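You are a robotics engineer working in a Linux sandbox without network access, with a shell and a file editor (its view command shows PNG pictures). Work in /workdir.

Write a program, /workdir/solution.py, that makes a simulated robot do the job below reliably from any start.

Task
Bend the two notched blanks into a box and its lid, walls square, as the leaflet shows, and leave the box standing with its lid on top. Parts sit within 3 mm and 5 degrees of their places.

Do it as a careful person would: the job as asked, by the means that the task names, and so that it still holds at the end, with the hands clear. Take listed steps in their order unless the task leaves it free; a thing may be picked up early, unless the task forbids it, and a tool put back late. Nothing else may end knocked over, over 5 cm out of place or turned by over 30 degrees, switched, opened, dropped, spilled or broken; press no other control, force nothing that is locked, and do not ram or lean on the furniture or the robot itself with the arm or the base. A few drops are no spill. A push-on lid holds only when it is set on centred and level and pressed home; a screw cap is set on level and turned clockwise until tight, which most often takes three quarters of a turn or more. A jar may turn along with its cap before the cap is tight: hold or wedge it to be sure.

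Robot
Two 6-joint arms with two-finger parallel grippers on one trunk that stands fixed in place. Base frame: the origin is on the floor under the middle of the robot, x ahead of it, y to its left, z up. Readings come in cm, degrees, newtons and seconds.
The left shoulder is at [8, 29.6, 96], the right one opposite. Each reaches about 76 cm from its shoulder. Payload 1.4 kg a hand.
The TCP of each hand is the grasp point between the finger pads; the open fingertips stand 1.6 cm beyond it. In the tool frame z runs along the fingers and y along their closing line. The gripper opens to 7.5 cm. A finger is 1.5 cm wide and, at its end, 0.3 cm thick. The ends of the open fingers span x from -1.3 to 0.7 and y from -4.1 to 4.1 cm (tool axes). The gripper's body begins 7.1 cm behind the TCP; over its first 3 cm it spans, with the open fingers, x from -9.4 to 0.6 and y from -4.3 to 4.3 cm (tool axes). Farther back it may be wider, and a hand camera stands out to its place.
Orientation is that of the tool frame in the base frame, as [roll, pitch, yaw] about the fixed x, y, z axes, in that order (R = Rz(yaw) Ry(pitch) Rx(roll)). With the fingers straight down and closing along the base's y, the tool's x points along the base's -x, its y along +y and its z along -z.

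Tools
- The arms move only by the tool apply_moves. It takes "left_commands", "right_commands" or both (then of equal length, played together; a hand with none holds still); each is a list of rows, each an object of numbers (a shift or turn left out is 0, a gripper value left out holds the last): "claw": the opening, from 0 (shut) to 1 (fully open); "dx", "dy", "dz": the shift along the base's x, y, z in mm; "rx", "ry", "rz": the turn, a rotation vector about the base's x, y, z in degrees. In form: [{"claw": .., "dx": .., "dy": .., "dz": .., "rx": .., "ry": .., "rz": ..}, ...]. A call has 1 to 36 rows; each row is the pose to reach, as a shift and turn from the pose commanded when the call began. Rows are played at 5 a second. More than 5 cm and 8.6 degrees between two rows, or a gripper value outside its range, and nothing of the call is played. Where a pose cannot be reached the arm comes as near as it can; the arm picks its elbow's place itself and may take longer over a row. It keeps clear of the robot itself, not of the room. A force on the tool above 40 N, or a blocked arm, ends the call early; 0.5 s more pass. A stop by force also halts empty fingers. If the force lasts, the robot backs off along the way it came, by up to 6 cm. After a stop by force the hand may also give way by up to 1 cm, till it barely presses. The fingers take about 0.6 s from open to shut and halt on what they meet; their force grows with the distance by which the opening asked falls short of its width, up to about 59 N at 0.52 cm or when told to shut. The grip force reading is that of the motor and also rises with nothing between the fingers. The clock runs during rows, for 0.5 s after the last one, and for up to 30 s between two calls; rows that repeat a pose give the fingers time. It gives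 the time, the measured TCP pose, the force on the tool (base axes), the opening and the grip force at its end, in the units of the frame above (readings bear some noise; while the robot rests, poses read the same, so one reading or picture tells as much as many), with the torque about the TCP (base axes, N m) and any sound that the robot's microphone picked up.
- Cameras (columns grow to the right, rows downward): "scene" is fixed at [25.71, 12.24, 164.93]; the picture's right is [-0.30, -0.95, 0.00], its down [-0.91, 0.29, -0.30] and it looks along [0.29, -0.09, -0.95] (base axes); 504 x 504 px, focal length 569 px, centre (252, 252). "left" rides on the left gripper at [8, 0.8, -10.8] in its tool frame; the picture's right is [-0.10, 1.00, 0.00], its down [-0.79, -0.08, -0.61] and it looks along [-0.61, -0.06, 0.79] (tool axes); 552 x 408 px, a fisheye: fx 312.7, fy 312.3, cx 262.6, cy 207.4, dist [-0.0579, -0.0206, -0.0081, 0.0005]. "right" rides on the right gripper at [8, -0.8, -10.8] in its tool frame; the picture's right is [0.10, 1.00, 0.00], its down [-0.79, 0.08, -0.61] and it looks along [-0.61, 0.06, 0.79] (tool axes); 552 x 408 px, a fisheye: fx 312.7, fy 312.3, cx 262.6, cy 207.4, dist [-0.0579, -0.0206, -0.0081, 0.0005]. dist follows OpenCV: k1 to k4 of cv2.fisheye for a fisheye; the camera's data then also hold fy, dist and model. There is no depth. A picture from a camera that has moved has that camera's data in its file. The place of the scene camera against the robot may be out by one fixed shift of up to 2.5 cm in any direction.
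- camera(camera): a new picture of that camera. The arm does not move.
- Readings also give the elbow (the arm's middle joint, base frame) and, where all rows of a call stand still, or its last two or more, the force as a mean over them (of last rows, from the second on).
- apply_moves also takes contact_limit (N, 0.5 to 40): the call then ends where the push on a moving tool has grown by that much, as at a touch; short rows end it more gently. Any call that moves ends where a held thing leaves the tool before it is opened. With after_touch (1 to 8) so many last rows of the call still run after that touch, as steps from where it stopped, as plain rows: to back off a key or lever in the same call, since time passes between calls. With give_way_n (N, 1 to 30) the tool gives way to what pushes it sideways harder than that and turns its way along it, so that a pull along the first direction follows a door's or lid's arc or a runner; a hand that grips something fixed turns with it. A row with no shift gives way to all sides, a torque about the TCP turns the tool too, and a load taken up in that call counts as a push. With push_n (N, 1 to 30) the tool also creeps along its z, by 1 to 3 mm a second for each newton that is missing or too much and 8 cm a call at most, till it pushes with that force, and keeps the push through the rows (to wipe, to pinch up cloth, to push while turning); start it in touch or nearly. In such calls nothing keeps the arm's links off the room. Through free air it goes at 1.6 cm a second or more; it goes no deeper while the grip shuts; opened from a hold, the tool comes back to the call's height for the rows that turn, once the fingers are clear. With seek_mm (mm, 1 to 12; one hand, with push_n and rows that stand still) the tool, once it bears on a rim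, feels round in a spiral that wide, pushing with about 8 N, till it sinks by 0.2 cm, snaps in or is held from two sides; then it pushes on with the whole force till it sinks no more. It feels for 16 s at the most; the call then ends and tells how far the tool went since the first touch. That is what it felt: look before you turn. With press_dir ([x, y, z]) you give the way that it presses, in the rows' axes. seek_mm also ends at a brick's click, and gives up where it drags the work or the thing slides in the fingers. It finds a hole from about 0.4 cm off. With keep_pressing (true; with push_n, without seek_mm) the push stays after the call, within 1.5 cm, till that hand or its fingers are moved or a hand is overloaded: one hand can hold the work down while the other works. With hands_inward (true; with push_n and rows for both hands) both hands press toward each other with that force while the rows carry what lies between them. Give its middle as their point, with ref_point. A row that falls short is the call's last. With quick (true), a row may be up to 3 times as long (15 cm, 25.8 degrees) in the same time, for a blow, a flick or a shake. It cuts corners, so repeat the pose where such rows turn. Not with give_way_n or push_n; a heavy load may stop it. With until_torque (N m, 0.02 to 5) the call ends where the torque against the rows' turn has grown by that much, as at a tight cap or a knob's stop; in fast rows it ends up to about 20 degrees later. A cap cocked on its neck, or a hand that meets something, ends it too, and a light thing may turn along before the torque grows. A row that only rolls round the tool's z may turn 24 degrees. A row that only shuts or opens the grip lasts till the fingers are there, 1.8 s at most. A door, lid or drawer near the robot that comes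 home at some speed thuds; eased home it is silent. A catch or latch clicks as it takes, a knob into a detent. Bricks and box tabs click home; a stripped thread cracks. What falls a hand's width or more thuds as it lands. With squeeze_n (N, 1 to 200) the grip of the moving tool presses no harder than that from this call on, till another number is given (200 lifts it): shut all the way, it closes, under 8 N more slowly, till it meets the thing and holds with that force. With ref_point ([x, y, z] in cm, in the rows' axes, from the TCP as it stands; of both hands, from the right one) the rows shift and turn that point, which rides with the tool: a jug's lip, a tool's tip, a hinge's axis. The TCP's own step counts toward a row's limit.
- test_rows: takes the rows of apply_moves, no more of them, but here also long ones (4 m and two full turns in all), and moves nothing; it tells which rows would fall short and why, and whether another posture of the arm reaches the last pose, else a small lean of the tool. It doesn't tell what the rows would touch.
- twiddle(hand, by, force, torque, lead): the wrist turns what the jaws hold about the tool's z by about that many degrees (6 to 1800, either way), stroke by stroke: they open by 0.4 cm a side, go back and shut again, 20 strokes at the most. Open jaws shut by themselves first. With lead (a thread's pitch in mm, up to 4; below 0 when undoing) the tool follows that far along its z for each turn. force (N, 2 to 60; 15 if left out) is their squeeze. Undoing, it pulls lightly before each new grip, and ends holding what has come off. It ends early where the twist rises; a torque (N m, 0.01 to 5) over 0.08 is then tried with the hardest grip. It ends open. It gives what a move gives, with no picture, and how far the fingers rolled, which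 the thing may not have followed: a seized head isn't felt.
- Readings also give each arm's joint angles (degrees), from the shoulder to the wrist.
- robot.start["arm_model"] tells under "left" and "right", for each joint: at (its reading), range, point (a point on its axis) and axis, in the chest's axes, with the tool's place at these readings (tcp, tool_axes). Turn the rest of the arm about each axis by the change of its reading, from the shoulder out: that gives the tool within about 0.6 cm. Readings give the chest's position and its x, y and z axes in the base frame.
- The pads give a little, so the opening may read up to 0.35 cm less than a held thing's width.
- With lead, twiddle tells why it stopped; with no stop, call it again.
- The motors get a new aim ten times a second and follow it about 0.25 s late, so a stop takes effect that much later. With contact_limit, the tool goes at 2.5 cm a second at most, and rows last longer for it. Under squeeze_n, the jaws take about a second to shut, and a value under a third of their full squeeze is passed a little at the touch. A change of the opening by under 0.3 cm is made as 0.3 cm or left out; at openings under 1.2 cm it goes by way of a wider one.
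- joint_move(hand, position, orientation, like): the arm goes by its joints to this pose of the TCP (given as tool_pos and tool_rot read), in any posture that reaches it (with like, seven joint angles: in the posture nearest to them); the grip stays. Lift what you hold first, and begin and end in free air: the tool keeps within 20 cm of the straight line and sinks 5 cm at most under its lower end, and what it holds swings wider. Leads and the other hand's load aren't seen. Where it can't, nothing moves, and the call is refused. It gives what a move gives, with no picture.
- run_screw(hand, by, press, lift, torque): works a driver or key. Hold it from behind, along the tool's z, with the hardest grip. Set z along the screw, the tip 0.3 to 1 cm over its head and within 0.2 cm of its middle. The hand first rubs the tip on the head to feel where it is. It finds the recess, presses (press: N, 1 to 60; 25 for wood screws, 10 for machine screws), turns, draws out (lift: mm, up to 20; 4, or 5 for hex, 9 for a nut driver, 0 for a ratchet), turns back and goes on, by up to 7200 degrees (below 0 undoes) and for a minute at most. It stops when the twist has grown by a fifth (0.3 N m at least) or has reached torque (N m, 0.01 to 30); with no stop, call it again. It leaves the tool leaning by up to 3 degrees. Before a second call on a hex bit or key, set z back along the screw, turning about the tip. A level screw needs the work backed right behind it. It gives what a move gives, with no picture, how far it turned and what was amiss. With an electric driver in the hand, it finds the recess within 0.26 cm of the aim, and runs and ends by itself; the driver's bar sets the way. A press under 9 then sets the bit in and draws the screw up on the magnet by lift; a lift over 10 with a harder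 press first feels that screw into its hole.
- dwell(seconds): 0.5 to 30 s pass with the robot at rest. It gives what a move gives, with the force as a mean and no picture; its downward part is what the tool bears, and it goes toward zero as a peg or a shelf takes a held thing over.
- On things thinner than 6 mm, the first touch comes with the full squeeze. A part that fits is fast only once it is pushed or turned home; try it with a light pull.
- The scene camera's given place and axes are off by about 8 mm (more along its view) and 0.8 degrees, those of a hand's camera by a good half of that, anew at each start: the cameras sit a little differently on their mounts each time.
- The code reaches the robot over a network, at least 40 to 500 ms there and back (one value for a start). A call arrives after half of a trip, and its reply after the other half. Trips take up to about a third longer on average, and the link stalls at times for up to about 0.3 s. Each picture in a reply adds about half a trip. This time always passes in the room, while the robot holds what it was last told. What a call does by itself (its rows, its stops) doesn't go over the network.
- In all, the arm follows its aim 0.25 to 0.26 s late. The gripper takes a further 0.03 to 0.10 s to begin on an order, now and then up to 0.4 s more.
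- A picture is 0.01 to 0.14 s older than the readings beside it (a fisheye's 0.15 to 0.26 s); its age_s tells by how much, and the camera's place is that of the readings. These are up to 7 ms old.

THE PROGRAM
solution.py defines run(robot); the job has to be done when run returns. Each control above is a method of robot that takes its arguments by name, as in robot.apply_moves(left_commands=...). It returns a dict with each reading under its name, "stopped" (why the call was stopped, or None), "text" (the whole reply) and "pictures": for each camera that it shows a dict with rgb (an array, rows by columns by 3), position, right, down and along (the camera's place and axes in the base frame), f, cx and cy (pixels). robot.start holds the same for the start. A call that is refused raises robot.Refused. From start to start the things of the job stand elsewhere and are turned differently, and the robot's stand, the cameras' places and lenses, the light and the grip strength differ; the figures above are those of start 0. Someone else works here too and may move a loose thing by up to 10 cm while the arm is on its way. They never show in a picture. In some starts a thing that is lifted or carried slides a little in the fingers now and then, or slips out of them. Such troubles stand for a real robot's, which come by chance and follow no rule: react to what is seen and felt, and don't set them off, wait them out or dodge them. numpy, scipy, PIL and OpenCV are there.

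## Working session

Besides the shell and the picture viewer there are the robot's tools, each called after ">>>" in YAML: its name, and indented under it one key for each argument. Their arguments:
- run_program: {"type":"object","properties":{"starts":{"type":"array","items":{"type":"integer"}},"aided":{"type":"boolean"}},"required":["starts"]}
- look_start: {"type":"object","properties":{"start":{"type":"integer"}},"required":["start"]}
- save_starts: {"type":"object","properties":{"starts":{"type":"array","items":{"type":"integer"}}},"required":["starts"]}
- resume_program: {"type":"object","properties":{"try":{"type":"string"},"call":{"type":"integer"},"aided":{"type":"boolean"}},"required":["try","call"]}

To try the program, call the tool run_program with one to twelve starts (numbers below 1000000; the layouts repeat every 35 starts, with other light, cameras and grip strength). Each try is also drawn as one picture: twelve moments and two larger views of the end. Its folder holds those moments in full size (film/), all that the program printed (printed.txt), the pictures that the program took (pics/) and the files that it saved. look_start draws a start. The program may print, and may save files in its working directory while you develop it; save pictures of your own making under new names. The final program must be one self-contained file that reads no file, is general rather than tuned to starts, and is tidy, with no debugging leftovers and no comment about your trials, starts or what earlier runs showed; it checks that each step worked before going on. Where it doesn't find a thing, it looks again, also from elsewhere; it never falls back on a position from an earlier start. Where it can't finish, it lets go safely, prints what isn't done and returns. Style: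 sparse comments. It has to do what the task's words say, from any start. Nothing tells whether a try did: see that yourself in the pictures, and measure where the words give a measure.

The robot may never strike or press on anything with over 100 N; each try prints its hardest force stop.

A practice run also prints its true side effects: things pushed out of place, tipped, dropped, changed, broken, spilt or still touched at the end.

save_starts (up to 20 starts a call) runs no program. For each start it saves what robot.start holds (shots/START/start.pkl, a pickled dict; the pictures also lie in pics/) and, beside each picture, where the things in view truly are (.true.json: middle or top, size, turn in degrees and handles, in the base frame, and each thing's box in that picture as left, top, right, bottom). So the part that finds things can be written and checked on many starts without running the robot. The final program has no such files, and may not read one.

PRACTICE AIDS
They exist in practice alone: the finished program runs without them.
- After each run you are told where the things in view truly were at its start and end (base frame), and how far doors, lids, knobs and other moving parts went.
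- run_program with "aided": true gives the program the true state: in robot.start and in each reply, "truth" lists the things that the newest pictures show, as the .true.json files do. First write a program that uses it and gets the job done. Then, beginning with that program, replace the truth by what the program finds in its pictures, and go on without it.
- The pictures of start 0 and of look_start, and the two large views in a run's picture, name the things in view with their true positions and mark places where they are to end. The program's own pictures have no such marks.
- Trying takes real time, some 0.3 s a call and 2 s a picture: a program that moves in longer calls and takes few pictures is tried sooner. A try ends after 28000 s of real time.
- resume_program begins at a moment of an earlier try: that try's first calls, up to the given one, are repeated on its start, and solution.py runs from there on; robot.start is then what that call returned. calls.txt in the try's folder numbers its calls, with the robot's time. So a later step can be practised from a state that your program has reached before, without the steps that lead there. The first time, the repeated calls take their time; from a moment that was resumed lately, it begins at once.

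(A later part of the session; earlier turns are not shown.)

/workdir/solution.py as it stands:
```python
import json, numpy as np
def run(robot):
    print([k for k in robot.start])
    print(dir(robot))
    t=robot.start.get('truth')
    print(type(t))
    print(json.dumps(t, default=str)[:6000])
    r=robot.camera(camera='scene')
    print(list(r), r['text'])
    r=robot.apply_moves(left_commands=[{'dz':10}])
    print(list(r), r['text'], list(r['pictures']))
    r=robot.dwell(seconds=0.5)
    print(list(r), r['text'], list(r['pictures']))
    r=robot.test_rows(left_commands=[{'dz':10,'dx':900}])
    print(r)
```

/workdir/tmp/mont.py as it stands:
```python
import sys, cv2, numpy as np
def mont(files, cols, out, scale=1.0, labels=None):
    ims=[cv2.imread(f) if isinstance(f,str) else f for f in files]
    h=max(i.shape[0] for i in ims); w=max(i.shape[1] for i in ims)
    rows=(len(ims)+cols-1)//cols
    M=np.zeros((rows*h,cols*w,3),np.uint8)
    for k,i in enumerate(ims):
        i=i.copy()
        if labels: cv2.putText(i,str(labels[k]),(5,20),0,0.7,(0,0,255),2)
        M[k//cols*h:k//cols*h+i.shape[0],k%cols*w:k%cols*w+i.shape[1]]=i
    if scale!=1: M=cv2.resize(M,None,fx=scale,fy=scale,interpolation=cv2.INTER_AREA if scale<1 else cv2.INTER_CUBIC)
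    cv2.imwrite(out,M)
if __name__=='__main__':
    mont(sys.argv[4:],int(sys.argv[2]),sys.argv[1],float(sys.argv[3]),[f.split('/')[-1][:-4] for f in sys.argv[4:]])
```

```bash
cd /workdir; ls -R runs/003_start0 | head -40; head -c 3000 runs/003_start0/printed.txt; cat runs/003_start0/calls.txt; cat shots/14/pics/000_left.true.json | head -c 1500; echo;  cat shots/18/pics/000_right.true.json
```

```text
runs/003_start0:
calls.txt
film
film.png
pics
printed.txt
solution.py

runs/003_start0/film:
00_0s.png
01_0s.png
02_0s.png
03_0s.png
04_0s.png
05_0s.png
06_0s.png
07_0s.png
08_0s.png
09_3s.png
10_3s.png
11_3s.png

runs/003_start0/pics:
000_left.json
000_left.png
000_right.json
000_right.png
000_scene.json
000_scene.png
001_scene.json
001_scene.png
['stopped', 'text', 'time_s', 'left_tool_pos', 'left_tool_rot', 'left_force', 'left_moment', 'left_finger_gap', 'left_finger_force', 'left_joint angles', 'left_elbow', 'right_tool_pos', 'right_tool_rot', 'right_force', 'right_moment', 'right_finger_gap', 'right_finger_force', 'right_joint angles', 'right_elbow', 'chest position', 'chest axes', 'truth', 'pictures', 'arm_model']
['Refused', '__class__', '__delattr__', '__dict__', '__dir__', '__doc__', '__eq__', '__firstlineno__', '__format__', '__ge__', '__getattr__', '__getattribute__', '__getstate__', '__gt__', '__hash__', '__init__', '__init_subclass__', '__le__', '__lt__', '__module__', '__ne__', '__new__', '__reduce__', '__reduce_ex__', '__repr__', '__setattr__', '__sizeof__', '__static_attributes__', '__str__', '__subclasshook__', '__weakref__', '_answer', '_n', 'start']
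<class 'list'>
[]
['stopped', 'text', 'taken', 'truth', 'pictures'] taken
['stopped', 'text', 'time_s', 'left_tool_pos', 'left_tool_rot', 'left_force', 'left_moment', 'left_finger_gap', 'left_finger_force', 'left_joint angles', 'left_elbow', 'right_tool_pos', 'right_tool_rot', 'right_force', 'right_moment', 'right_finger_gap', 'right_finger_force', 'right_joint angles', 'right_elbow', "left joints allow a turn about the tool's z of", 'chest position', 'chest axes', 'truth', 'pictures'] time_s: 1.4
left_tool_pos: [31.46, 23.69, 102.43]
left_tool_rot: [-179.6, 0.2, 179.7]
left_force: [-1.8, 1.0, -1.4]
left_moment: [0.0, -0.03, 0.0]
left_finger_gap: 7.49
left_finger_force: 0.0
left_joint angles: [11.8, 7.8, 0.0, 86.2, 85.8, 89.7, 11.5]
left_elbow: [11.4, 28.9, 122.18]
right_tool_pos: [25.92, -8.45, 101.49]
right_tool_rot: [179.6, 0.0, -179.7]
right_force: [-0.3, -0.4, 1.1]
right_moment: [0.0, 0.01, -0.02]
right_finger_gap: 7.49
right_finger_force: 0.0
right_joint angles: [41.4, 11.9, 0.0, 83.4, 84.4, 89.7, 41.1]
right_elbow: [11.59, -25.1, 121.8]
left joints allow a turn about the tool's z of: [140.0, -110.0]
chest position: [0.01, 0.0, 96.02]
chest axes: [[1.0, 0.0, 0.0], [0.0, 1.0, 0.0], [0.0, 0.0, 1.0]] []
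['stopped', 'text', 'time_s', 'left_tool_pos', 'left_tool_rot', 'left_force', 'left_mean force', 'left_moment', 'left_finger_gap', 'left_finger_force', 'left_joint angles', 'left_elbow', 'right_tool_pos', 'right_tool_rot', 'right_force', 'right_mean force', 'right_moment', 'right_finger_gap', 'right_finger_force', 'right_joint angles', 'right_elbow', 'chest position', 'chest axes', 'truth', 'pictures'] time_s: 2.7
left_tool_pos: [31.47, 23.69, 102.43]
left_tool_rot: [-179.6, 0.2, 179.7]
left_force: [-0.5, 0.0, -1.6]
left_mean force: [-1.32, 0.3, -1.13]
left_moment: [0.03, 0.0, -0.01]
left_finger_gap: 7.49
left_finger_force: 0.1
left_joint angles: [11.8, 7.8, 0.0, 86.1, 85.8, 89.7, 11.5]
left_elbow: [11.4, 28.9, 122.18]
right_tool_pos: [25.92, -8.45, 101.49]
right_tool_rot: [179.6, 0.0, -179.7]
right_force: [-0.5, -0.1, -1.0]
right_mean force: [-0.36, -0.42, -0.08]
right_moment: [0.0, 0.01, -0.01]
right_finger_gap: 7.49
righ1 0.2 s camera
2 1.4 s apply_moves
3 2.7 s dwell
4 3.1 s test_rows
{"time_s": 0.0, "things": [{"name": "wide box blank", "centre": [47.8, 14.6, 80.4], "size": [14.0, 5.4, 0.1], "yaw": -32.0, "tilt": 180, "foot_top_z": [80.4, 80.5], "box": [232, 181, 315, 264]}, {"name": "narrow lid blank", "centre": [45.9, -8.8, 79.0], "size": [14.4, 5.8, 0.1], "yaw": 33.0, "tilt": 180, "foot_top_z": [79.0, 79.1], "box": [75, 173, 160, 253]}, {"name": "second end box flap", "centre": [40.4, 19.3, 80.4], "handles": [[39.6, 19.8, 80.4]], "moves": "turns", "axis": [-0.53, -0.85, 0.0], "pivot": [41.9, 18.3, 80.4], "now": 0.0, "shut_open": [0.0, 90.0], "box": [278, 157, 333, 198]}, {"name": "first long box flap", "centre": [45.5, 10.8, 80.4], "handles": [[44.9, 9.9, 80.4]], "moves": "turns", "axis": [0.85, -0.53, 0.0], "pivot": [46.4, 12.3, 80.4], "now": 0.0, "shut_open": [0.0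, 90.0], "box": [209, 168, 278, 252]}, {"name": "square steel offcut", "centre": [41.6, -49.7, 76.2], "size": [4.7, 4.7, 0.1], "yaw": 174.0, "tilt": 3, "foot_top_z": [76.0, 76.5], "box": [-19, 190, -4, 207]}, {"name": "square steel offcut", "centre": [41.3, -52.2, 76.1], "size": [4.7, 4.7, 0.1], "yaw": 104.0, "tilt": 1, "foot_top_z": [76.0, 76.2], "box": [-21, 187, -13, 208]}, {"name": "box forming block", "centre": [47.8, 14.6, 78.2], "size": [13.8, 5.2, 4.4], "yaw": -32.0, "tilt": 0, "foot_top_z": [76.0, 80.4], "box": [270, 163, 286, 179]}, {"name": "second long box flap", "centre": [50.2, 18.4, 80.4], "handles": [[50.8, 19.3, 80.4]], "moves": "turns", "axis": [-0.85, 0.53, 0.0], "pivot": 
{"time_s": 0.0, "things": [{"name": "wide box blank", "centre": [41.4, 14.6, 80.4], "size": [14.0, 5.4, 0.1], "yaw": -21.0, "tilt": 180, "foot_top_z": [80.4, 80.5], "box": [552, 182, 573, 240]}, {"name": "narrow lid blank", "centre": [47.5, -0.8, 79.0], "size": [14.4, 5.8, 0.1], "yaw": -19.0, "tilt": 180, "foot_top_z": [79.0, 79.1], "box": [467, 155, 547, 274]}, {"name": "small tapping hammer", "centre": [43.6, -27.7, 76.9], "size": [21.0, 7.5, 1.9], "yaw": -170.0, "tilt": 0, "foot_top_z": [75.9, 77.9], "box": [263, 24, 340, 259]}, {"name": "second end box flap", "centre": [33.2, 17.8, 80.4], "handles": [[32.3, 18.2, 80.4]], "moves": "turns", "axis": [-0.37, -0.93, 0.0], "pivot": [34.9, 17.1, 80.4], "now": 0.0, "shut_open": [0.0, 90.0]}, {"name": "lid", "centre": [61.7, -40.7, 91.2], "size": [4.7, 4.7, 1.6], "yaw": 92.0, "tilt": 89, "foot_top_z": [88.6, 93.8], "box": [116, 389, 157, 418]}, {"name": "second long box flap", "centre": [43.0, 18.8, 80.4], "handles": [[43.4, 19.7, 80.4]], "moves": "turns", "axis": [-0.93, 0.37, 0.0], "pivot": [42.4, 17.1, 80.4], "now": 0.0, "shut_open": [0.0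, 90.0], "box": [558, 208, 573, 245]}, {"name": "square steel offcut", "centre": [42.9, -54.0, 76.3], "size": [4.7, 4.7, 0.1], "yaw": 160.0, "tilt": 4, "foot_top_z": [76.1, 76.5], "box": [18, 110, 59, 171]}, {"name": "first long box flap", "centre": [39.7, 10.4, 80.4], "handles": [[39.4, 9.5, 80.4]], "moves": "turns", "axis": [0.93, -0.37, 0.0], "pivot": [40.4, 12.1, 80.4], "now": 0.0, "shut_open": [0.0, 90.0], "box": [546, 159, 573, 228]}, {"name": "first long lid flap", "centre": [46.2, -4.6, 79.0], "handles": [[46.1, -4.9, 79.0]], "moves": "turns", "axis": [0.95, -0.32, 0.0], "pivot": [46.6, -3.5, 79.0], "now": 0.0, "shut_open": [0.0, 90.0], "box": [458, 143, 535, 263]}, {"name": "square steel offcut", "centre": [36.6, -54.7, 76.2], "size": [4.7, 4.7, 0.1], "yaw": 174.0, "tilt": 3, "foot_top_z": [76.0, 76.5], "box": [1, 53, 54, 122]}, {"name": "box forming block", "centre": [41.4, 14.6, 78.2], "size": [13.8, 5.2, 4.4], "yaw": -21.0, "tilt": 0, "foot_top_z": [76.0, 80.4], "box": [535, 128, 573, 230]}, {"name": "square steel offcut", "centre": [39.7, -56.1, 76.2], "size": [4.7, 4.7, 0.1], "yaw": 148.0, "tilt": 1, "foot_top_z": [76.1, 76.4], "box": [5, 90, 43, 144]}, {"name": "square steel offcut", "centre": [44.7, -55.8, 76.2], "size": [4.7, 4.7, 0.1], "yaw": 137.0, "tilt": 2, "foot_top_z": [76.0, 76.3], "box": [14, 134, 50, 185]}, {"name": "square steel offcut", "centre": [36.3, -57.2, 76.1], "size": [4.7, 4.7, 0.1], "yaw": 104.0, "tilt": 1, "foot_top_z": [76.0, 76.2], "box": [-6, 62, 25, 123]}, {"name": "square steel offcut", "centre": [41.5, -58.5, 76.0], "size": [4.7, 4.7, 0.1], "yaw": 111.0, "tilt": 0, "foot_top_z": [76.0, 76.1], "box": [-5, 110, 28, 161]}, {"name": "first end box flap", "centre": [49.6, 11.4, 80.4], "handles": [[50.5, 11.0, 80.4]], "moves": "turns",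 "axis": [0.37, 0.93, 0.0], "pivot": [47.9, 12.0, 80.4], "now": 0.0, "shut_open": [0.0, 90.0], "box": [539, 226, 559, 258]}]}
```

View /workdir/runs/003_start0/film.png

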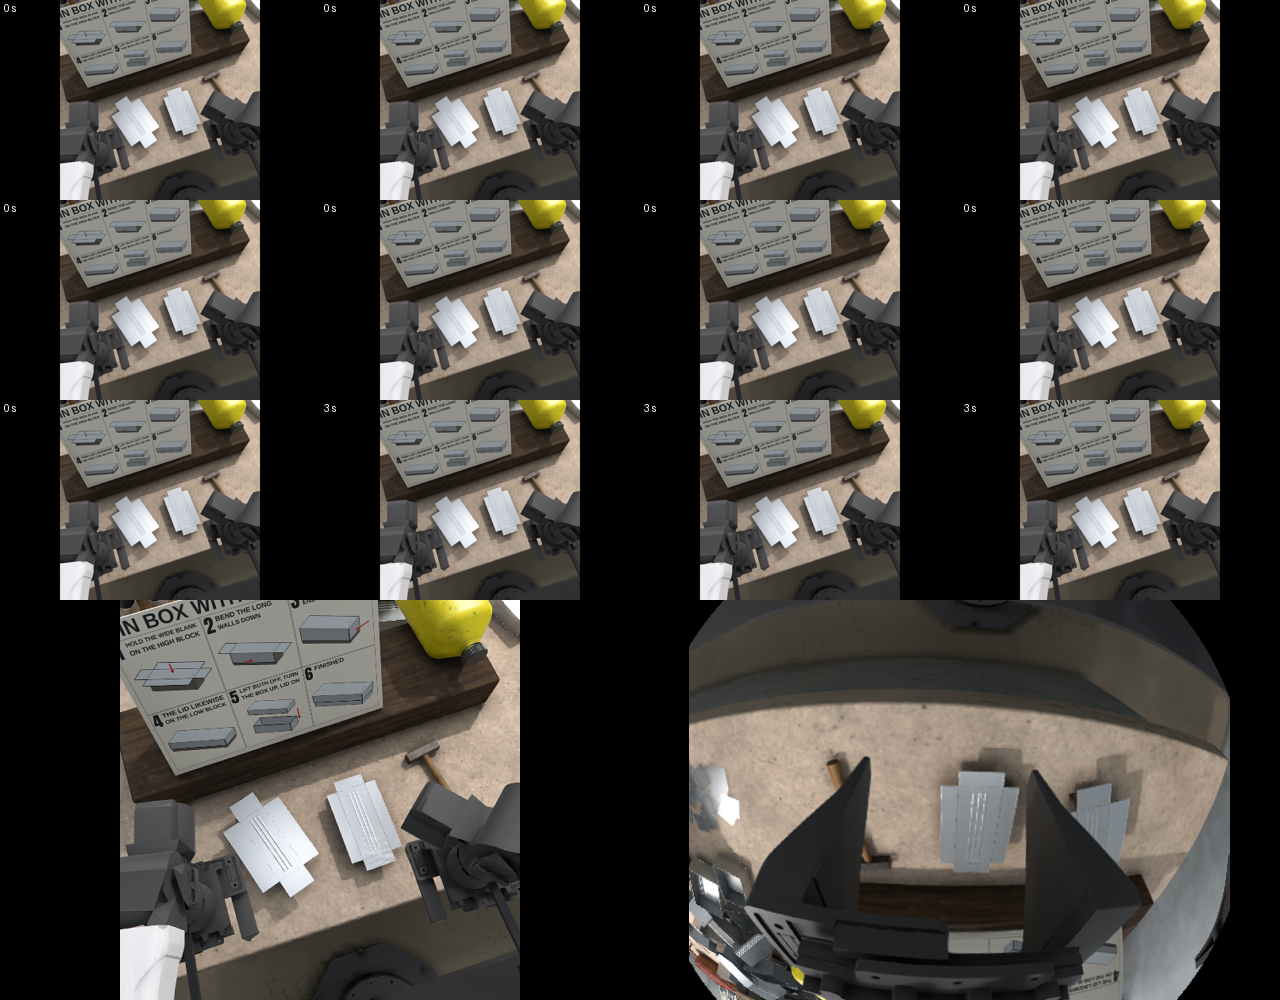

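>>> save_starts:
  starts: [35,36,37,38,39,40,41,42,43,44,45,46,47,48,49,50,51,52,53,54]

```text
shots/35: start.pkl, 
shots/36: start.pkl, 
shots/37: start.pkl, 
shots/38: start.pkl, 
shots/39: start.pkl, 
shots/40: start.pkl, 
shots/41: start.pkl, 
shots/42: start.pkl, 
shots/43: start.pkl, 
shots/44: start.pkl, 
shots/45: start.pkl, 
shots/46: start.pkl, 
shots/47: start.pkl, 
shots/48: start.pkl, 
shots/49: start.pkl, pics/000_scene.true.json, pics/000_right.true.json, pics/000_left.true.json
shots/50: start.pkl, 
shots/51: start.pkl, 
shots/52: start.pkl, 
shots/53: start.pkl, pics/000_scene.true.json, pics/000_right.true.json, pics/000_left.true.json
shots/54: start.pkl, 
```

>>> run_program:
  starts: [14,18]
  aided: true

```text
start 14: the program ran to its end; ended at 3 s after 4 calls; force stops 0; side effects: none; picture: runs/005_start14/film.png
truly, at the start (base frame, cm): wide box blank middle [47.8, 14.6, 80.4], turned -32.0 degrees; narrow lid blank middle [45.9, -8.8, 79.0], turned 33.0 degrees; second end box flap middle [40.4, 19.3, 80.4], turned to 0.0 degrees (shut 0.0, open 90.0); first long box flap middle [45.5, 10.8, 80.4], turned to 0.0 degrees (shut 0.0, open 90.0); square steel offcut middle [41.6, -49.7, 76.2], turned 174.0 degrees; square steel offcut middle [41.3, -52.2, 76.1], turned 104.0 degrees; box forming block middle [47.8, 14.6, 78.2], turned -32.0 degrees; second long box flap middle [50.2, 18.4, 80.4], turned to 0.0 degrees (shut 0.0, open 90.0); square steel offcut middle [41.5, -55.4, 76.3], turned 118.0 degrees; square steel offcut middle [44.7, -51.1, 76.2], turned 148.0 degrees; square steel offcut middle [47.9, -49.0, 76.3], turned 160.0 degrees; square steel offcut middle [40.5, -59.7, 76.1], turned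 143.0 degrees; square steel offcut middle [46.5, -53.5, 76.0], turned 111.0 degrees; square steel offcut middle [44.8, -59.1, 76.3], turned 154.0 degrees; square steel offcut middle [49.7, -50.8, 76.2], turned 137.0 degrees; first end box flap middle [55.3, 9.9, 80.4], turned to 0.0 degrees (shut 0.0, open 90.0)
truly, at the end (base frame, cm): wide box blank middle [47.8, 14.6, 80.4], turned -32.0 degrees; narrow lid blank middle [45.9, -8.8, 79.0], turned 33.0 degrees; second end box flap middle [40.4, 19.3, 80.4], turned to 0.0 degrees (shut 0.0, open 90.0); first long box flap middle [45.5, 10.8, 80.4], turned to 0.0 degrees (shut 0.0, open 90.0); square steel offcut middle [41.6, -49.7, 76.2], turned 174.0 degrees; square steel offcut middle [41.3, -52.2, 76.1], turned 104.0 degrees; square steel offcut middle [41.5, -55.4, 76.3], turned 118.0 degrees; second long box flap middle [50.2, 18.4, 80.4], turned to 0.0 degrees (shut 0.0, open 90.0); box forming block middle [47.8, 14.6, 78.2], turned -32.0 degrees; square steel offcut middle [44.7, -51.1, 76.2], turned 148.0 degrees; square steel offcut middle [47.9, -49.0, 76.3], turned 160.0 degrees; square steel offcut middle [40.5, -59.7, 76.1], turned 143.0 degrees; square steel offcut middle [46.5, -53.5, 76.0], turned 111.0 degrees; square steel offcut middle [44.8, -59.1, 76.3], turned 154.0 degrees; square steel offcut middle [49.7, -50.8, 76.2], turned 137.0 degrees; square steel offcut middle [47.7, -56.7, 76.3], turned 178.0 degrees
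truly, parts that move: second end box flap turns from 0 (shut) to 90 (open) degrees: 0 at the start, 0 to 0 on the way, 0 at the end; first long box flap turns from 0 (shut) to 90 (open) degrees: 0 at the start, 0 to 0 on the way, 0 at the end; second long box flap turns from 0 (shut) to 90 (open) degrees: 0 at the start, 0 to 0 on the way, 0 at the end; first end box flap turns from 0 (shut) to 90 (open) degrees: 0 at the start, 0 to 0 on the way, 0 at the end
re)', 'truth': [{'name': 'wide box blank', 'centre': [47.8, 14.6, 80.4], 'size': [14.0, 5.4, 0.1], 'yaw': -32.0, 'tilt': 180, 'foot_top_z': [80.4, 80.5]}, {'name': 'narrow lid blank', 'centre': [45.9, -8.8, 79.0], 'size': [14.4, 5.8, 0.1], 'yaw': 33.0, 'tilt': 180, 'foot_top_z': [79.0, 79.1]}, {'name': 'second end box flap', 'centre': [40.4, 19.3, 80.4], 'handles': [[39.6, 19.8, 80.4]], 'moves': 'turns', 'axis': [-0.53, -0.85, 0.0], 'pivot': [41.9, 18.3, 80.4], 'now': 0.0, 'shut_open': [0.0, 90.0]}, {'name': 'first long box flap', 'centre': [45.5, 10.8, 80.4], 'handles': [[44.9, 9.9, 80.4]], 'moves': 'turns', 'axis': [0.85, -0.53, 0.0], 'pivot': [46.4, 12.3, 80.4], 'now': 0.0, 'shut_open': [0.0, 90.0]}, {'name': 'square steel offcut', 'centre': [41.6, -49.7, 76.2], 'size': [4.7, 4.7, 0.1], 'yaw': 174.0, 'tilt': 3, 'foot_top_z': [76.0, 76.5]}, {'name': 'square steel offcut', 'centre': [41.3, -52.2, 76.1], 'size': [4.7, 4.7, 0.1], 'yaw': 104.0, 'tilt': 1, 'foot_top_z': [76.0, 76.2]}, {'name': 'square steel offcut', 'centre': [41.5, -55.4, 76.3], 'size': [4.7, 4.7, 0.1], 'yaw': 118.0, 'tilt': 1, 'foot_top_z': [76.1, 76.4]}, {'name': 'second long box flap', 'centre': [50.2, 18.4, 80.4], 'handles': [[50.8, 19.3, 80.4]], 'moves': 'turns', 'axis': [-0.85, 0.53, 0.0], 'pivot': [49.3, 16.9, 80.4], 'now': 0.0, 'shut_open':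 [0.0, 90.0]}, {'name': 'box forming block', 'centre': [47.8, 14.6, 78.2], 'size': [13.8, 5.2, 4.4], 'yaw': -32.0, 'tilt': 0, 'foot_top_z': [76.0, 80.4]}, {'name': 'square steel offcut', 'centre': [44.7, -51.1, 76.2], 'size': [4.7, 4.7, 0.1], 'yaw': 148.0, 'tilt': 1, 'foot_top_z': [76.1, 76.4]}, {'name': 'square steel offcut', 'centre': [47.9, -49.0, 76.3], 'size': [4.7, 4.7, 0.1], 'yaw': 160.0, 'tilt': 4, 'foot_top_z': [76.1, 76.5]}, {'name': 'square steel offcut', 'centre': [40.5, -59.7, 76.1], 'size': [4.7, 4.7, 0.1], 'yaw': 143.0, 'tilt': 1, 'foot_top_z': [76.0, 76.2]}, {'name': 'square steel offcut', 'centre': [46.5, -53.5, 76.0], 'size': [4.7, 4.7, 0.1], 'yaw': 111.0, 'tilt': 0, 'foot_top_z': [76.0, 76.1]}, {'name': 'square steel offcut', 'centre': [44.8, -59.1, 76.3], 'size': [4.7, 4.7, 0.1], 'yaw': 154.0, 'tilt': 4, 'foot_top_z': [76.0, 76.6]}, {'name': 'square steel offcut', 'centre': [49.7, -50.8, 76.2], 'size': [4.7, 4.7, 0.1], 'yaw': 137.0, 'tilt': 2, 'foot_top_z': [76.0, 76.3]}, {'name': 'square steel offcut', 'centre': [47.7, -56.7, 76.3], 'size': [4.7, 4.7, 0.1], 'yaw': 178.0, 'tilt': 3, 'foot_top_z': [76.1, 76.5]}], 'pictures': {}}

start 18: the program ran to its end; ended at 2 s after 4 calls; force stops 0; side effects: none; picture: runs/005_start18/film.png
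truly, at the start (base frame, cm): wide box blank middle [41.4, 14.6, 80.4], turned -21.0 degrees; narrow lid blank middle [47.5, -0.8, 79.0], turned -19.0 degrees; small tapping hammer middle [43.6, -27.7, 76.9], turned -170.0 degrees; second end box flap middle [33.2, 17.8, 80.4], turned to 0.0 degrees (shut 0.0, open 90.0); lid middle [61.7, -40.7, 91.2], turned 92.0 degrees; second long box flap middle [43.0, 18.8, 80.4], turned to 0.0 degrees (shut 0.0, open 90.0); square steel offcut middle [42.9, -54.0, 76.3], turned 160.0 degrees; first long box flap middle [39.7, 10.4, 80.4], turned to 0.0 degrees (shut 0.0, open 90.0); first long lid flap middle [46.2, -4.6, 79.0], turned to 0.0 degrees (shut 0.0, open 90.0); square steel offcut middle [36.6, -54.7, 76.2], turned 174.0 degrees; box forming block middle [41.4, 14.6, 78.2], turned -21.0 degrees; square steel offcut middle [39.7, -56.1, 76.2], turned 148.0 degrees; square steel offcut middle [44.7, -55.8, 76.2], turned 137.0 degrees; square steel offcut middle [36.3, -57.2, 76.1], turned 104.0 degrees; square steel offcut middle [41.5, -58.5, 76.0], turned 111.0 degrees; first end box flap middle [49.6, 11.4, 80.4], turned to 0.0 degrees (shut 0.0, open 90.0)
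truly, at the end (base frame, cm): wide box blank middle [41.4, 14.6, 80.4], turned -21.0 degrees; narrow lid blank middle [47.5, -0.8, 79.0], turned -19.0 degrees; small tapping hammer middle [43.6, -27.7, 76.9], turned -170.0 degrees; second end box flap middle [33.2, 17.8, 80.4], turned to 0.0 degrees (shut 0.0, open 90.0); lid middle [61.7, -40.7, 91.2], turned 92.0 degrees; second long box flap middle [43.0, 18.8, 80.4], turned to 0.0 degrees (shut 0.0, open 90.0); square steel offcut middle [42.9, -54.0, 76.3], turned 160.0 degrees; first long lid flap middle [46.2, -4.6, 79.0], turned to 0.0 degrees (shut 0.0, open 90.0); square steel offcut middle [36.6, -54.7, 76.2], turned 174.0 degrees; first long box flap middle [39.7, 10.4, 80.4], turned to 0.0 degrees (shut 0.0, open 90.0); square steel offcut middle [39.7, -56.1, 76.2], turned 148.0 degrees; box forming block middle [41.4, 14.6, 78.2], turned -21.0 degrees; square steel offcut middle [44.7, -55.8, 76.2], turned 137.0 degrees; square steel offcut middle [36.3, -57.2, 76.1], turned 104.0 degrees; square steel offcut middle [41.5, -58.5, 76.0], turned 111.0 degrees; first end lid flap middle [55.4, -3.5, 79.0], turned to 0.0 degrees (shut 0.0, open 90.0)
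truly, parts that move: second end box flap turns from 0 (shut) to 90 (open) degrees: 0 at the start, 0 to 0 on the way, 0 at the end; second long box flap turns from 0 (shut) to 90 (open) degrees: 0 at the start, 0 to 0 on the way, 0 at the end; first long box flap turns from 0 (shut) to 90 (open) degrees: 0 at the start, 0 to 0 on the way, 0 at the end; first long lid flap turns from 0 (shut) to 90 (open) degrees: 0 at the start, 0 to 0 on the way, 0 at the end; first end box flap turns from 0 (shut) to 90 (open) degrees: 0 at the start, 0 to 0 on the way, 0 at the end; first end lid flap turns from 0 (shut) to 90 (open) degrees: 0 at the start, 0 to 0 on the way, 0 at the end
 180, 'foot_top_z': [80.4, 80.5]}, {'name': 'narrow lid blank', 'centre': [47.5, -0.8, 79.0], 'size': [14.4, 5.8, 0.1], 'yaw': -19.0, 'tilt': 180, 'foot_top_z': [79.0, 79.1]}, {'name': 'small tapping hammer', 'centre': [43.6, -27.7, 76.9], 'size': [21.0, 7.5, 1.9], 'yaw': -170.0, 'tilt': 0, 'foot_top_z': [75.9, 77.9]}, {'name': 'second end box flap', 'centre': [33.2, 17.8, 80.4], 'handles': [[32.3, 18.2, 80.4]], 'moves': 'turns', 'axis': [-0.37, -0.93, 0.0], 'pivot': [34.9, 17.1, 80.4], 'now': 0.0, 'shut_open': [0.0, 90.0]}, {'name': 'lid', 'centre': [61.7, -40.7, 91.2], 'size': [4.7, 4.7, 1.6], 'yaw': 92.0, 'tilt': 89, 'foot_top_z': [88.6, 93.8]}, {'name': 'second long box flap', 'centre': [43.0, 18.8, 80.4], 'handles': [[43.4, 19.7, 80.4]], 'moves': 'turns', 'axis': [-0.93, 0.37, 0.0], 'pivot': [42.4, 17.1, 80.4], 'now': 0.0, 'shut_open': [0.0, 90.0]}, {'name': 'square steel offcut', 'centre': [42.9, -54.0, 76.3], 'size': [4.7, 4.7, 0.1], 'yaw': 160.0, 'tilt': 4, 'foot_top_z': [76.1, 76.5]}, {'name': 'first long lid flap', 'centre': [46.2, -4.6, 79.0], 'handles': [[46.1, -4.9, 79.0]], 'moves':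 'turns', 'axis': [0.95, -0.32, 0.0], 'pivot': [46.6, -3.5, 79.0], 'now': 0.0, 'shut_open': [0.0, 90.0]}, {'name': 'square steel offcut', 'centre': [36.6, -54.7, 76.2], 'size': [4.7, 4.7, 0.1], 'yaw': 174.0, 'tilt': 3, 'foot_top_z': [76.0, 76.5]}, {'name': 'first long box flap', 'centre': [39.7, 10.4, 80.4], 'handles': [[39.4, 9.5, 80.4]], 'moves': 'turns', 'axis': [0.93, -0.37, 0.0], 'pivot': [40.4, 12.1, 80.4], 'now': 0.0, 'shut_open': [0.0, 90.0]}, {'name': 'square steel offcut', 'centre': [39.7, -56.1, 76.2], 'size': [4.7, 4.7, 0.1], 'yaw': 148.0, 'tilt': 1, 'foot_top_z': [76.1, 76.4]}, {'name': 'box forming block', 'centre': [41.4, 14.6, 78.2], 'size': [13.8, 5.2, 4.4], 'yaw': -21.0, 'tilt': 0, 'foot_top_z': [76.0, 80.4]}, {'name': 'square steel offcut', 'centre': [44.7, -55.8, 76.2], 'size': [4.7, 4.7, 0.1], 'yaw': 137.0, 'tilt': 2, 'foot_top_z': [76.0, 76.3]}, {'name': 'square steel offcut', 'centre': [36.3, -57.2, 76.1], 'size': [4.7, 4.7, 0.1], 'yaw': 104.0, 'tilt': 1, 'foot_top_z': [76.0, 76.2]}, {'name': 'square steel offcut', 'centre': [41.5, -58.5, 76.0], 'size': [4.7, 4.7, 0.1], 'yaw': 111.0, 'tilt': 0, 'foot_top_z': [76.0, 76.1]}, {'name': 'first end lid flap', 'centre': [55.4, -3.5, 79.0], 'handles': [[55.7, -3.6, 79.0]], 'moves': 'turns', 'axis': [0.32, 0.95, 0.0], 'pivot': [54.4, -3.1, 79.0], 'now': 0.0, 'shut_open': [0.0, 90.0]}], 'pictures': {}}
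```

```bash
cd /workdir; cat > tmp/ortho.py <<'E'
import sys, pickle, cv2, numpy as np
sys.path.insert(0,'tmp')
from mont import mont
def proj(p,P):
    d=P-p['position']; x=d@p['right']; y=d@p['down']; z=d@p['along']
    return p['cx']+p['f']*x/z, p['cy']+p['f']*y/z
ims=[];lab=[]
for s in range(20):
    best=None
    for t in (s,s+35):
        d=pickle.load(open(f'shots/{t}/start.pkl','rb')); p=d['pictures']['scene']
        if t==s: print(t,np.round(p['position']),p['f'],p['rgb'].shape,d['left_tool_pos'],d['right_tool_pos'],d['chest position'])
        if best is None or s in (4,11,12,15,17): best=p
    p=best
    S=4.4
    xs=80-np.arange(int(65*S))/S; ys=50-np.arange(int(90*S))/S
    X,Y=np.meshgrid(xs,ys,indexing='ij')
    u,v=proj(p,np.stack([X,Y,0*X+78],-1))
    im=cv2.remap(p['rgb'][...,::-1],u.astype('f4'),v.astype('f4'),cv2.INTER_LINEAR)
    for x in range(20,80,10): cv2.line(im,(0,int((80-x)*S)),(999,int((80-x)*S)),(0,255,0) if x==50 else (0,120,0),1)
    for y in range(-40,50,10): cv2.line(im,(int((50-y)*S),0),(int((50-y)*S),999),(0,255,0) if y==0 else (0,120,0),1)
    ims.append(im);lab.append(s)
mont(ims,4,'tmp/m.png',1,lab)
E
python3 tmp/ortho.py
```

```text
0 [ 26.  12. 165.] 569.0 (504, 504, 3) [31.57, 23.68, 101.47] [25.93, -8.46, 101.48] [0.01, 0.0, 96.02]
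1 [ 13.   4. 183.] 378.9 (504, 504, 3) [25.04, 46.85, 101.22] [26.8, -45.05, 101.34] [0.0, 0.01, 96.0]
2 [  9. -17. 170.] 602.8 (504, 504, 3) [29.98, 14.74, 101.5] [26.77, -45.09, 101.34] [0.01, -0.01, 96.01]
3 [ 26.   8. 174.] 406.5 (504, 504, 3) [31.08, 29.96, 101.46] [29.89, -39.77, 101.37] [-0.01, -0.01, 96.0]
4 [ 18. -39. 147.] 505.5 (504, 504, 3) [29.99, 25.61, 101.49] [27.01, -4.52, 101.51] [-0.01, 0.0, 96.0]
5 [ 21.  27. 175.] 679.8 (504, 504, 3) [24.63, 47.3, 101.23] [30.8, -13.23, 101.48] [0.0, 0.02, 96.0]
6 [ 16. -16. 170.] 470.6 (504, 504, 3) [28.09, 18.29, 101.46] [27.19, -44.23, 101.16] [-0.0, -0.01, 96.01]
7 [ 35.   4. 168.] 544.9 (504, 504, 3) [30.64, 13.26, 101.49] [29.95, -15.05, 101.51] [0.02, -0.0, 96.01]
8 [ 31. -15. 177.] 597.4 (504, 504, 3) [28.79, 16.86, 101.47] [27.62, -43.86, 101.35] [-0.0, 0.01, 96.0]
9 [ 25.   5. 179.] 397.8 (504, 504, 3) [28.22, 27.74, 101.43] [29.7, -40.08, 101.36] [0.01, -0.0, 95.99]
10 [ 23. -25. 178.] 597.4 (504, 504, 3) [25.99, 8.65, 101.49] [25.06, -47.43, 101.3] [-0.0, -0.0, 96.0]
11 [ 11.  -2. 164.] 577.1 (504, 504, 3) [26.35, 7.11, 101.5] [28.95, -16.59, 101.47] [-0.01, 0.01, 96.0]
12 [ 19.   7. 165.] 585.4 (504, 504, 3) [29.68, 15.26, 101.49] [25.9, -8.84, 101.47] [-0.01, -0.01, 96.01]
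13 [ 29.   9. 169.] 522.6 (504, 504, 3) [30.39, 25.16, 101.45] [27.11, -3.0, 101.44] [-0.01, -0.0, 95.99]
14 [ 27. -31. 172.] 631.9 (504, 504, 3) [29.18, 16.42, 101.49] [28.2, -43.17, 101.3] [-0.0, 0.0, 95.99]
15 [-10.  85. 161.] 692.4 (504, 504, 3) [29.86, 25.82, 101.47] [39.99, -30.01, 88.45] [0.02, 0.01, 96.01]
16 [ 18. -10. 185.] 469.8 (504, 504, 3) [27.64, 43.77, 101.25] [24.25, -48.32, 101.39] [-0.01, -0.0, 96.0]
17 [ -5.  -4. 198.] 692.4 (504, 504, 3) [30.65, 13.3, 101.46] [26.31, -7.71, 101.47] [0.01, -0.01, 96.01]
18 [ 19.   2. 167.] 573.4 (504, 504, 3) [30.18, 25.65, 101.44] [40.04, -30.05, 88.45] [0.01, -0.0, 96.0]
19 [ 22. -24. 169.] 628.7 (504, 504, 3) [31.94, 23.36, 101.45] [39.94, -30.08, 88.42] [-0.01, -0.01, 96.0]
```

View /workdir/tmp/m.png

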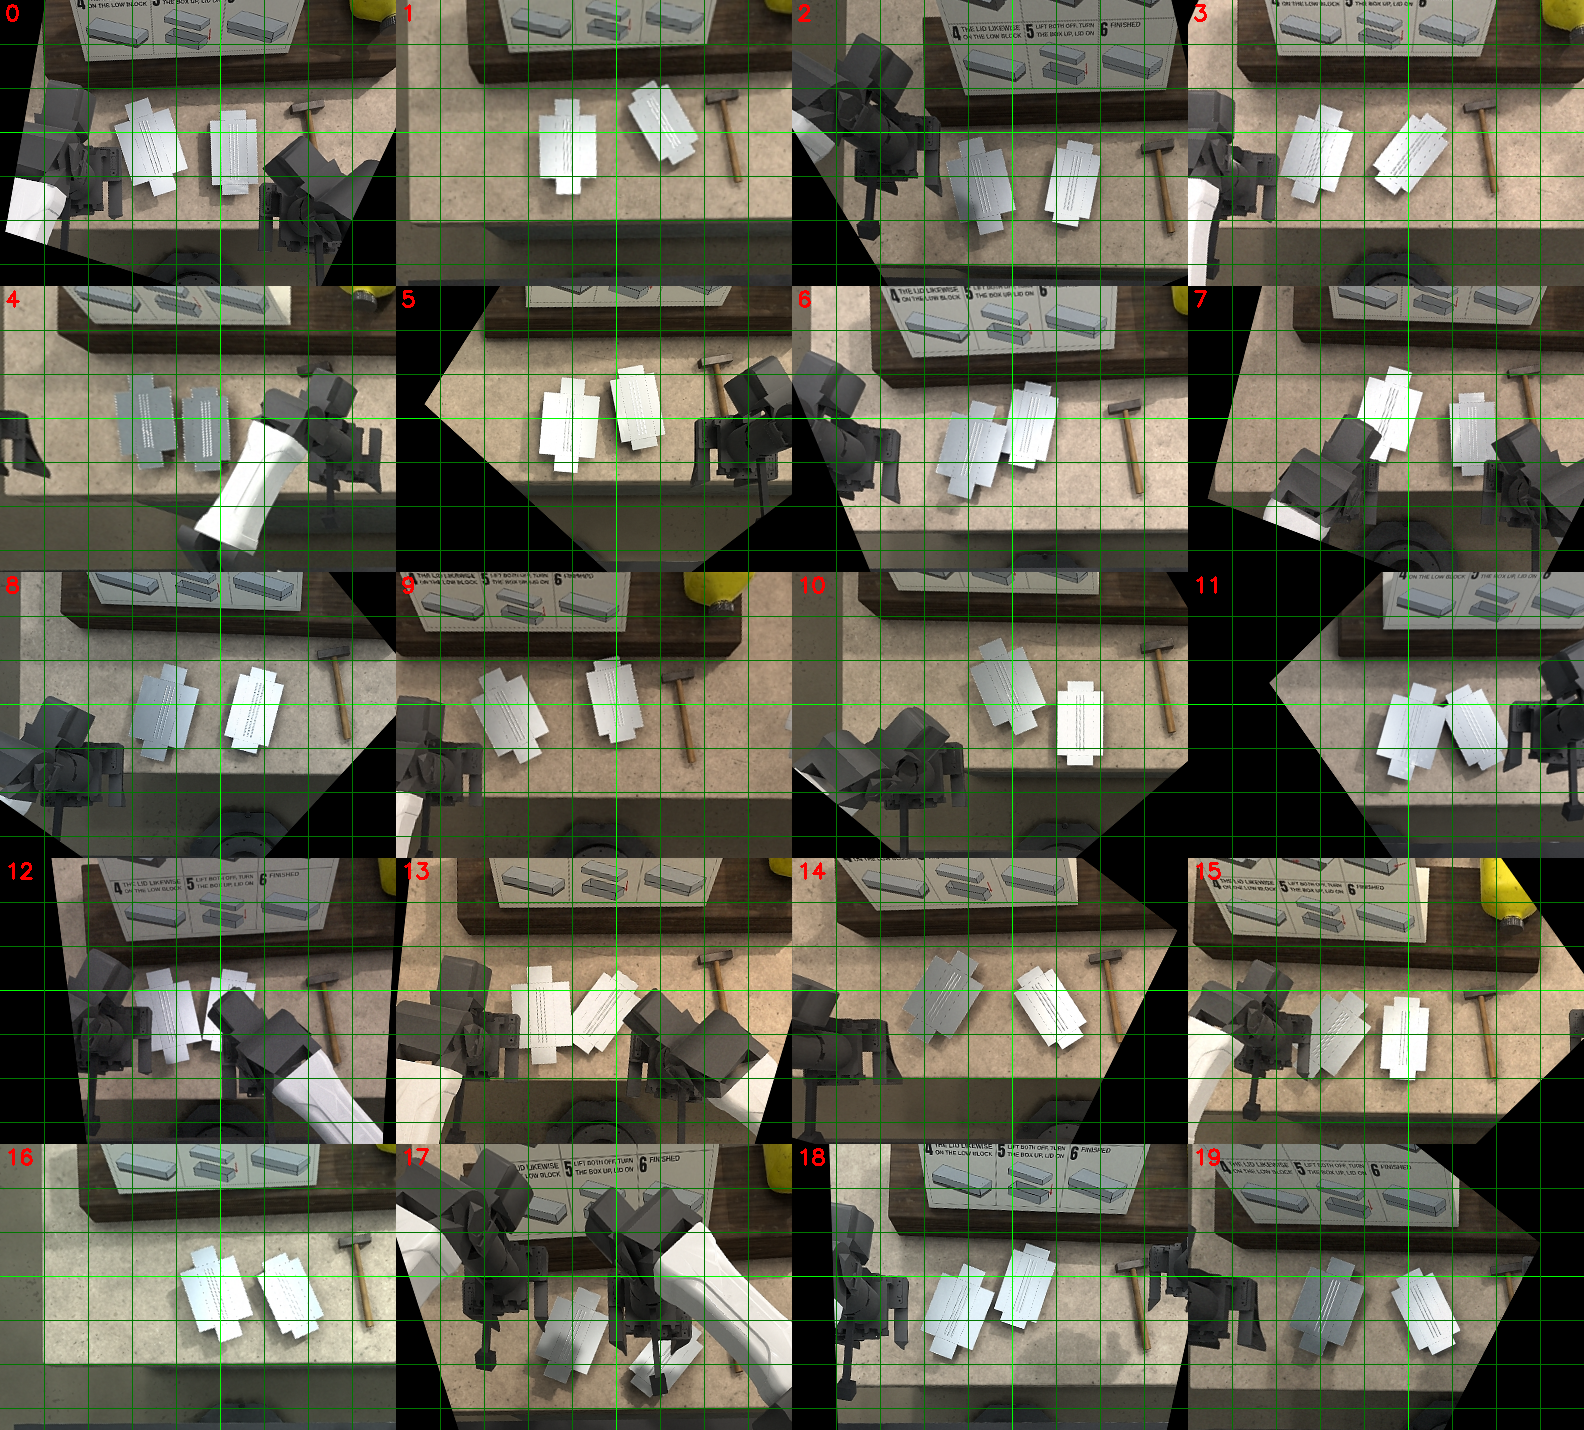

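View /workdir/runs/005_start18/film.png

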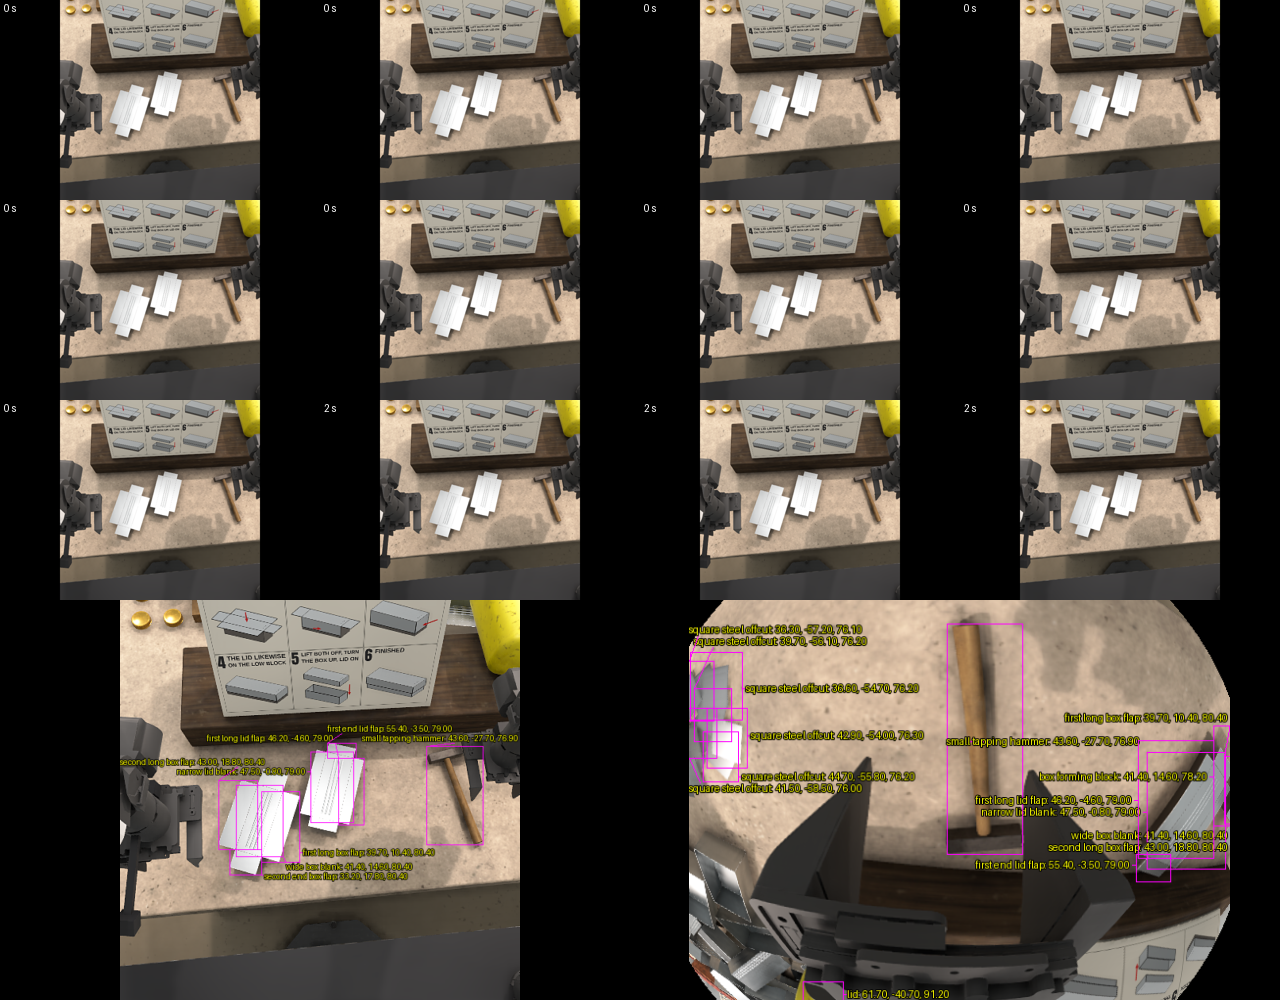

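```bash
cd /workdir; mkdir -p dev; cat > dev/lib0.py <<'E'
import numpy as np, pickle, time
from scipy.spatial.transform import Rotation as Rot
np.set_printoptions(precision=2, suppress=True, linewidth=160)
def rv(v): return Rot.from_rotvec(np.radians(np.asarray(v,float))).as_matrix()
def lg(R): return np.degrees(Rot.from_matrix(R).as_rotvec())
def rpy(a): return Rot.from_euler('xyz',a,degrees=True).as_matrix()
def Rx(a): return rv([a,0,0])
def Ry(a): return rv([0,a,0])
def Rz(a): return rv([0,0,a])
DOWN=np.diag([-1.,1,-1])
A=np.array
class Rig:
    def __init__(s,robot,cmd=None):
        s.r=robot; s.last=dict(robot.start); s.log=[]
        s.cmd={h:s.pose(h) for h in('left','right')}
        if cmd: s.cmd.update(cmd)
    def pose(s,h): return A(s.last[h+'_tool_pos'],float),rpy(s.last[h+'_tool_rot'])
    def rec(s,kind,r,**k):
        s.last.update({a:b for a,b in r.items() if a!='pictures'})
        s.log.append(dict(kind=kind,r=r,state=dict(s.last,pictures=None),cmd=dict(s.cmd),**k))
    def rows(s,h,pts,step,turn):
        p,R=s.cmd[h]; out=[]
        for w in pts:
            q,Q=A(w[0],float),w[1]; c=w[2] if len(w)>2 else None
            d=lg(Q@R.T); n=max(1,int(np.ceil(max(np.linalg.norm(q-p)/step,np.linalg.norm(d)/turn))))
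            for i in range(1,n+1): out.append((p+(q-p)*i/n,rv(d*i/n)@R,c))
            p,R=q,Q
        return out
    def go(s,left=None,right=None,step=3.,turn=7.,**kw):
        pl={h:s.rows(h,w,step,turn) for h,w in(('left',left),('right',right)) if w}
        n=max(len(v) for v in pl.values())
        for v in pl.values(): v+= [v[-1]]*(n-len(v))
        for i in range(0,n,36):
            a={}
            for h,v in pl.items():
                p0,R0=s.cmd[h]; rr=[]
                for p,R,c in v[i:i+36]:
                    row=dict(zip(('dx','dy','dz','rx','ry','rz'),map(float,np.r_[(p-p0)*10,lg(R@R0.T)])))
                    if c is not None: row['claw']=float(c)
                    rr.append(row)
                a[h+'_commands']=rr
            r=s.r.apply_moves(**a,**kw)
            for h,v in pl.items(): s.cmd[h]=v[i:i+36][-1][:2]
            s.rec('move',r)
            if r['stopped']:
                print('STOP',r['stopped'])
                for h in pl: s.cmd[h]=s.pose(h)
                break
        return r
    def pic(s,c,tag=''):
        r=s.r.camera(camera=c); s.rec('pic',r,cam=c,tag=tag); return r['pictures'][c]
    def show(s,h,tag=''):
        p,R=s.pose(h); q,Q=s.cmd[h]
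        print(tag,h[0],'p',p,'e',p-q,lg(R@Q.T),'F',A(s.last[h+'_force']),'g',s.last[h+'_finger_gap'],s.last[h+'_finger_force'])
    def save(s): pickle.dump(s.log,open('log.pkl','wb'))
def truth(r,name):
    for t in r.get('truth',[]):
        if t['name']==name: return t
def quiet(): print('\n'*0+'.'*2600)
E
cat > dev/e1.py <<'E'
def run(robot):
    g=Rig(robot)
    b=truth(robot.start,'wide box blank'); l=truth(robot.start,'narrow lid blank')
    c=A(b['centre']); Y=Rz(b['yaw'])
    g.go(right=[([30,-40,101],DOWN)])
    g.pic('scene')
    for d,R in [([0,0,18],DOWN),([0,0,10],DOWN),([0,0,10],Y@DOWN),([0,0,4],Y@DOWN),([0,0,4],Y@Ry(20)@DOWN),([0,0,4],Y@Ry(-30)@DOWN),([0,0,4],Y@Rx(-30)@DOWN),([0,0,4],Y@Rx(20)@DOWN),([0,0,6],Rz(90)@DOWN),([0,0,6],Rz(-80)@DOWN)]:
        g.go(left=[(c+d,R,1)]); g.show('left'); g.pic('left')
    g.go(left=[(c+[0,0,6],DOWN,0)]); g.go(left=[(c+[0,0,6],DOWN,0)]); g.pic('left')
    g.go(left=[([38,12,92],DOWN,1)])
    for R,p in [(Rz(90)@Ry(-40)@DOWN,[38,-8,99]),(Rz(70)@Ry(-50)@DOWN,[36,-5,103])]:
        g.go(right=[(p,R,1)]); g.show('right'); g.pic('right'); g.pic('scene')
    g.save()
E
cat dev/lib0.py dev/e1.py > solution.py
```

```text
(no output)
```

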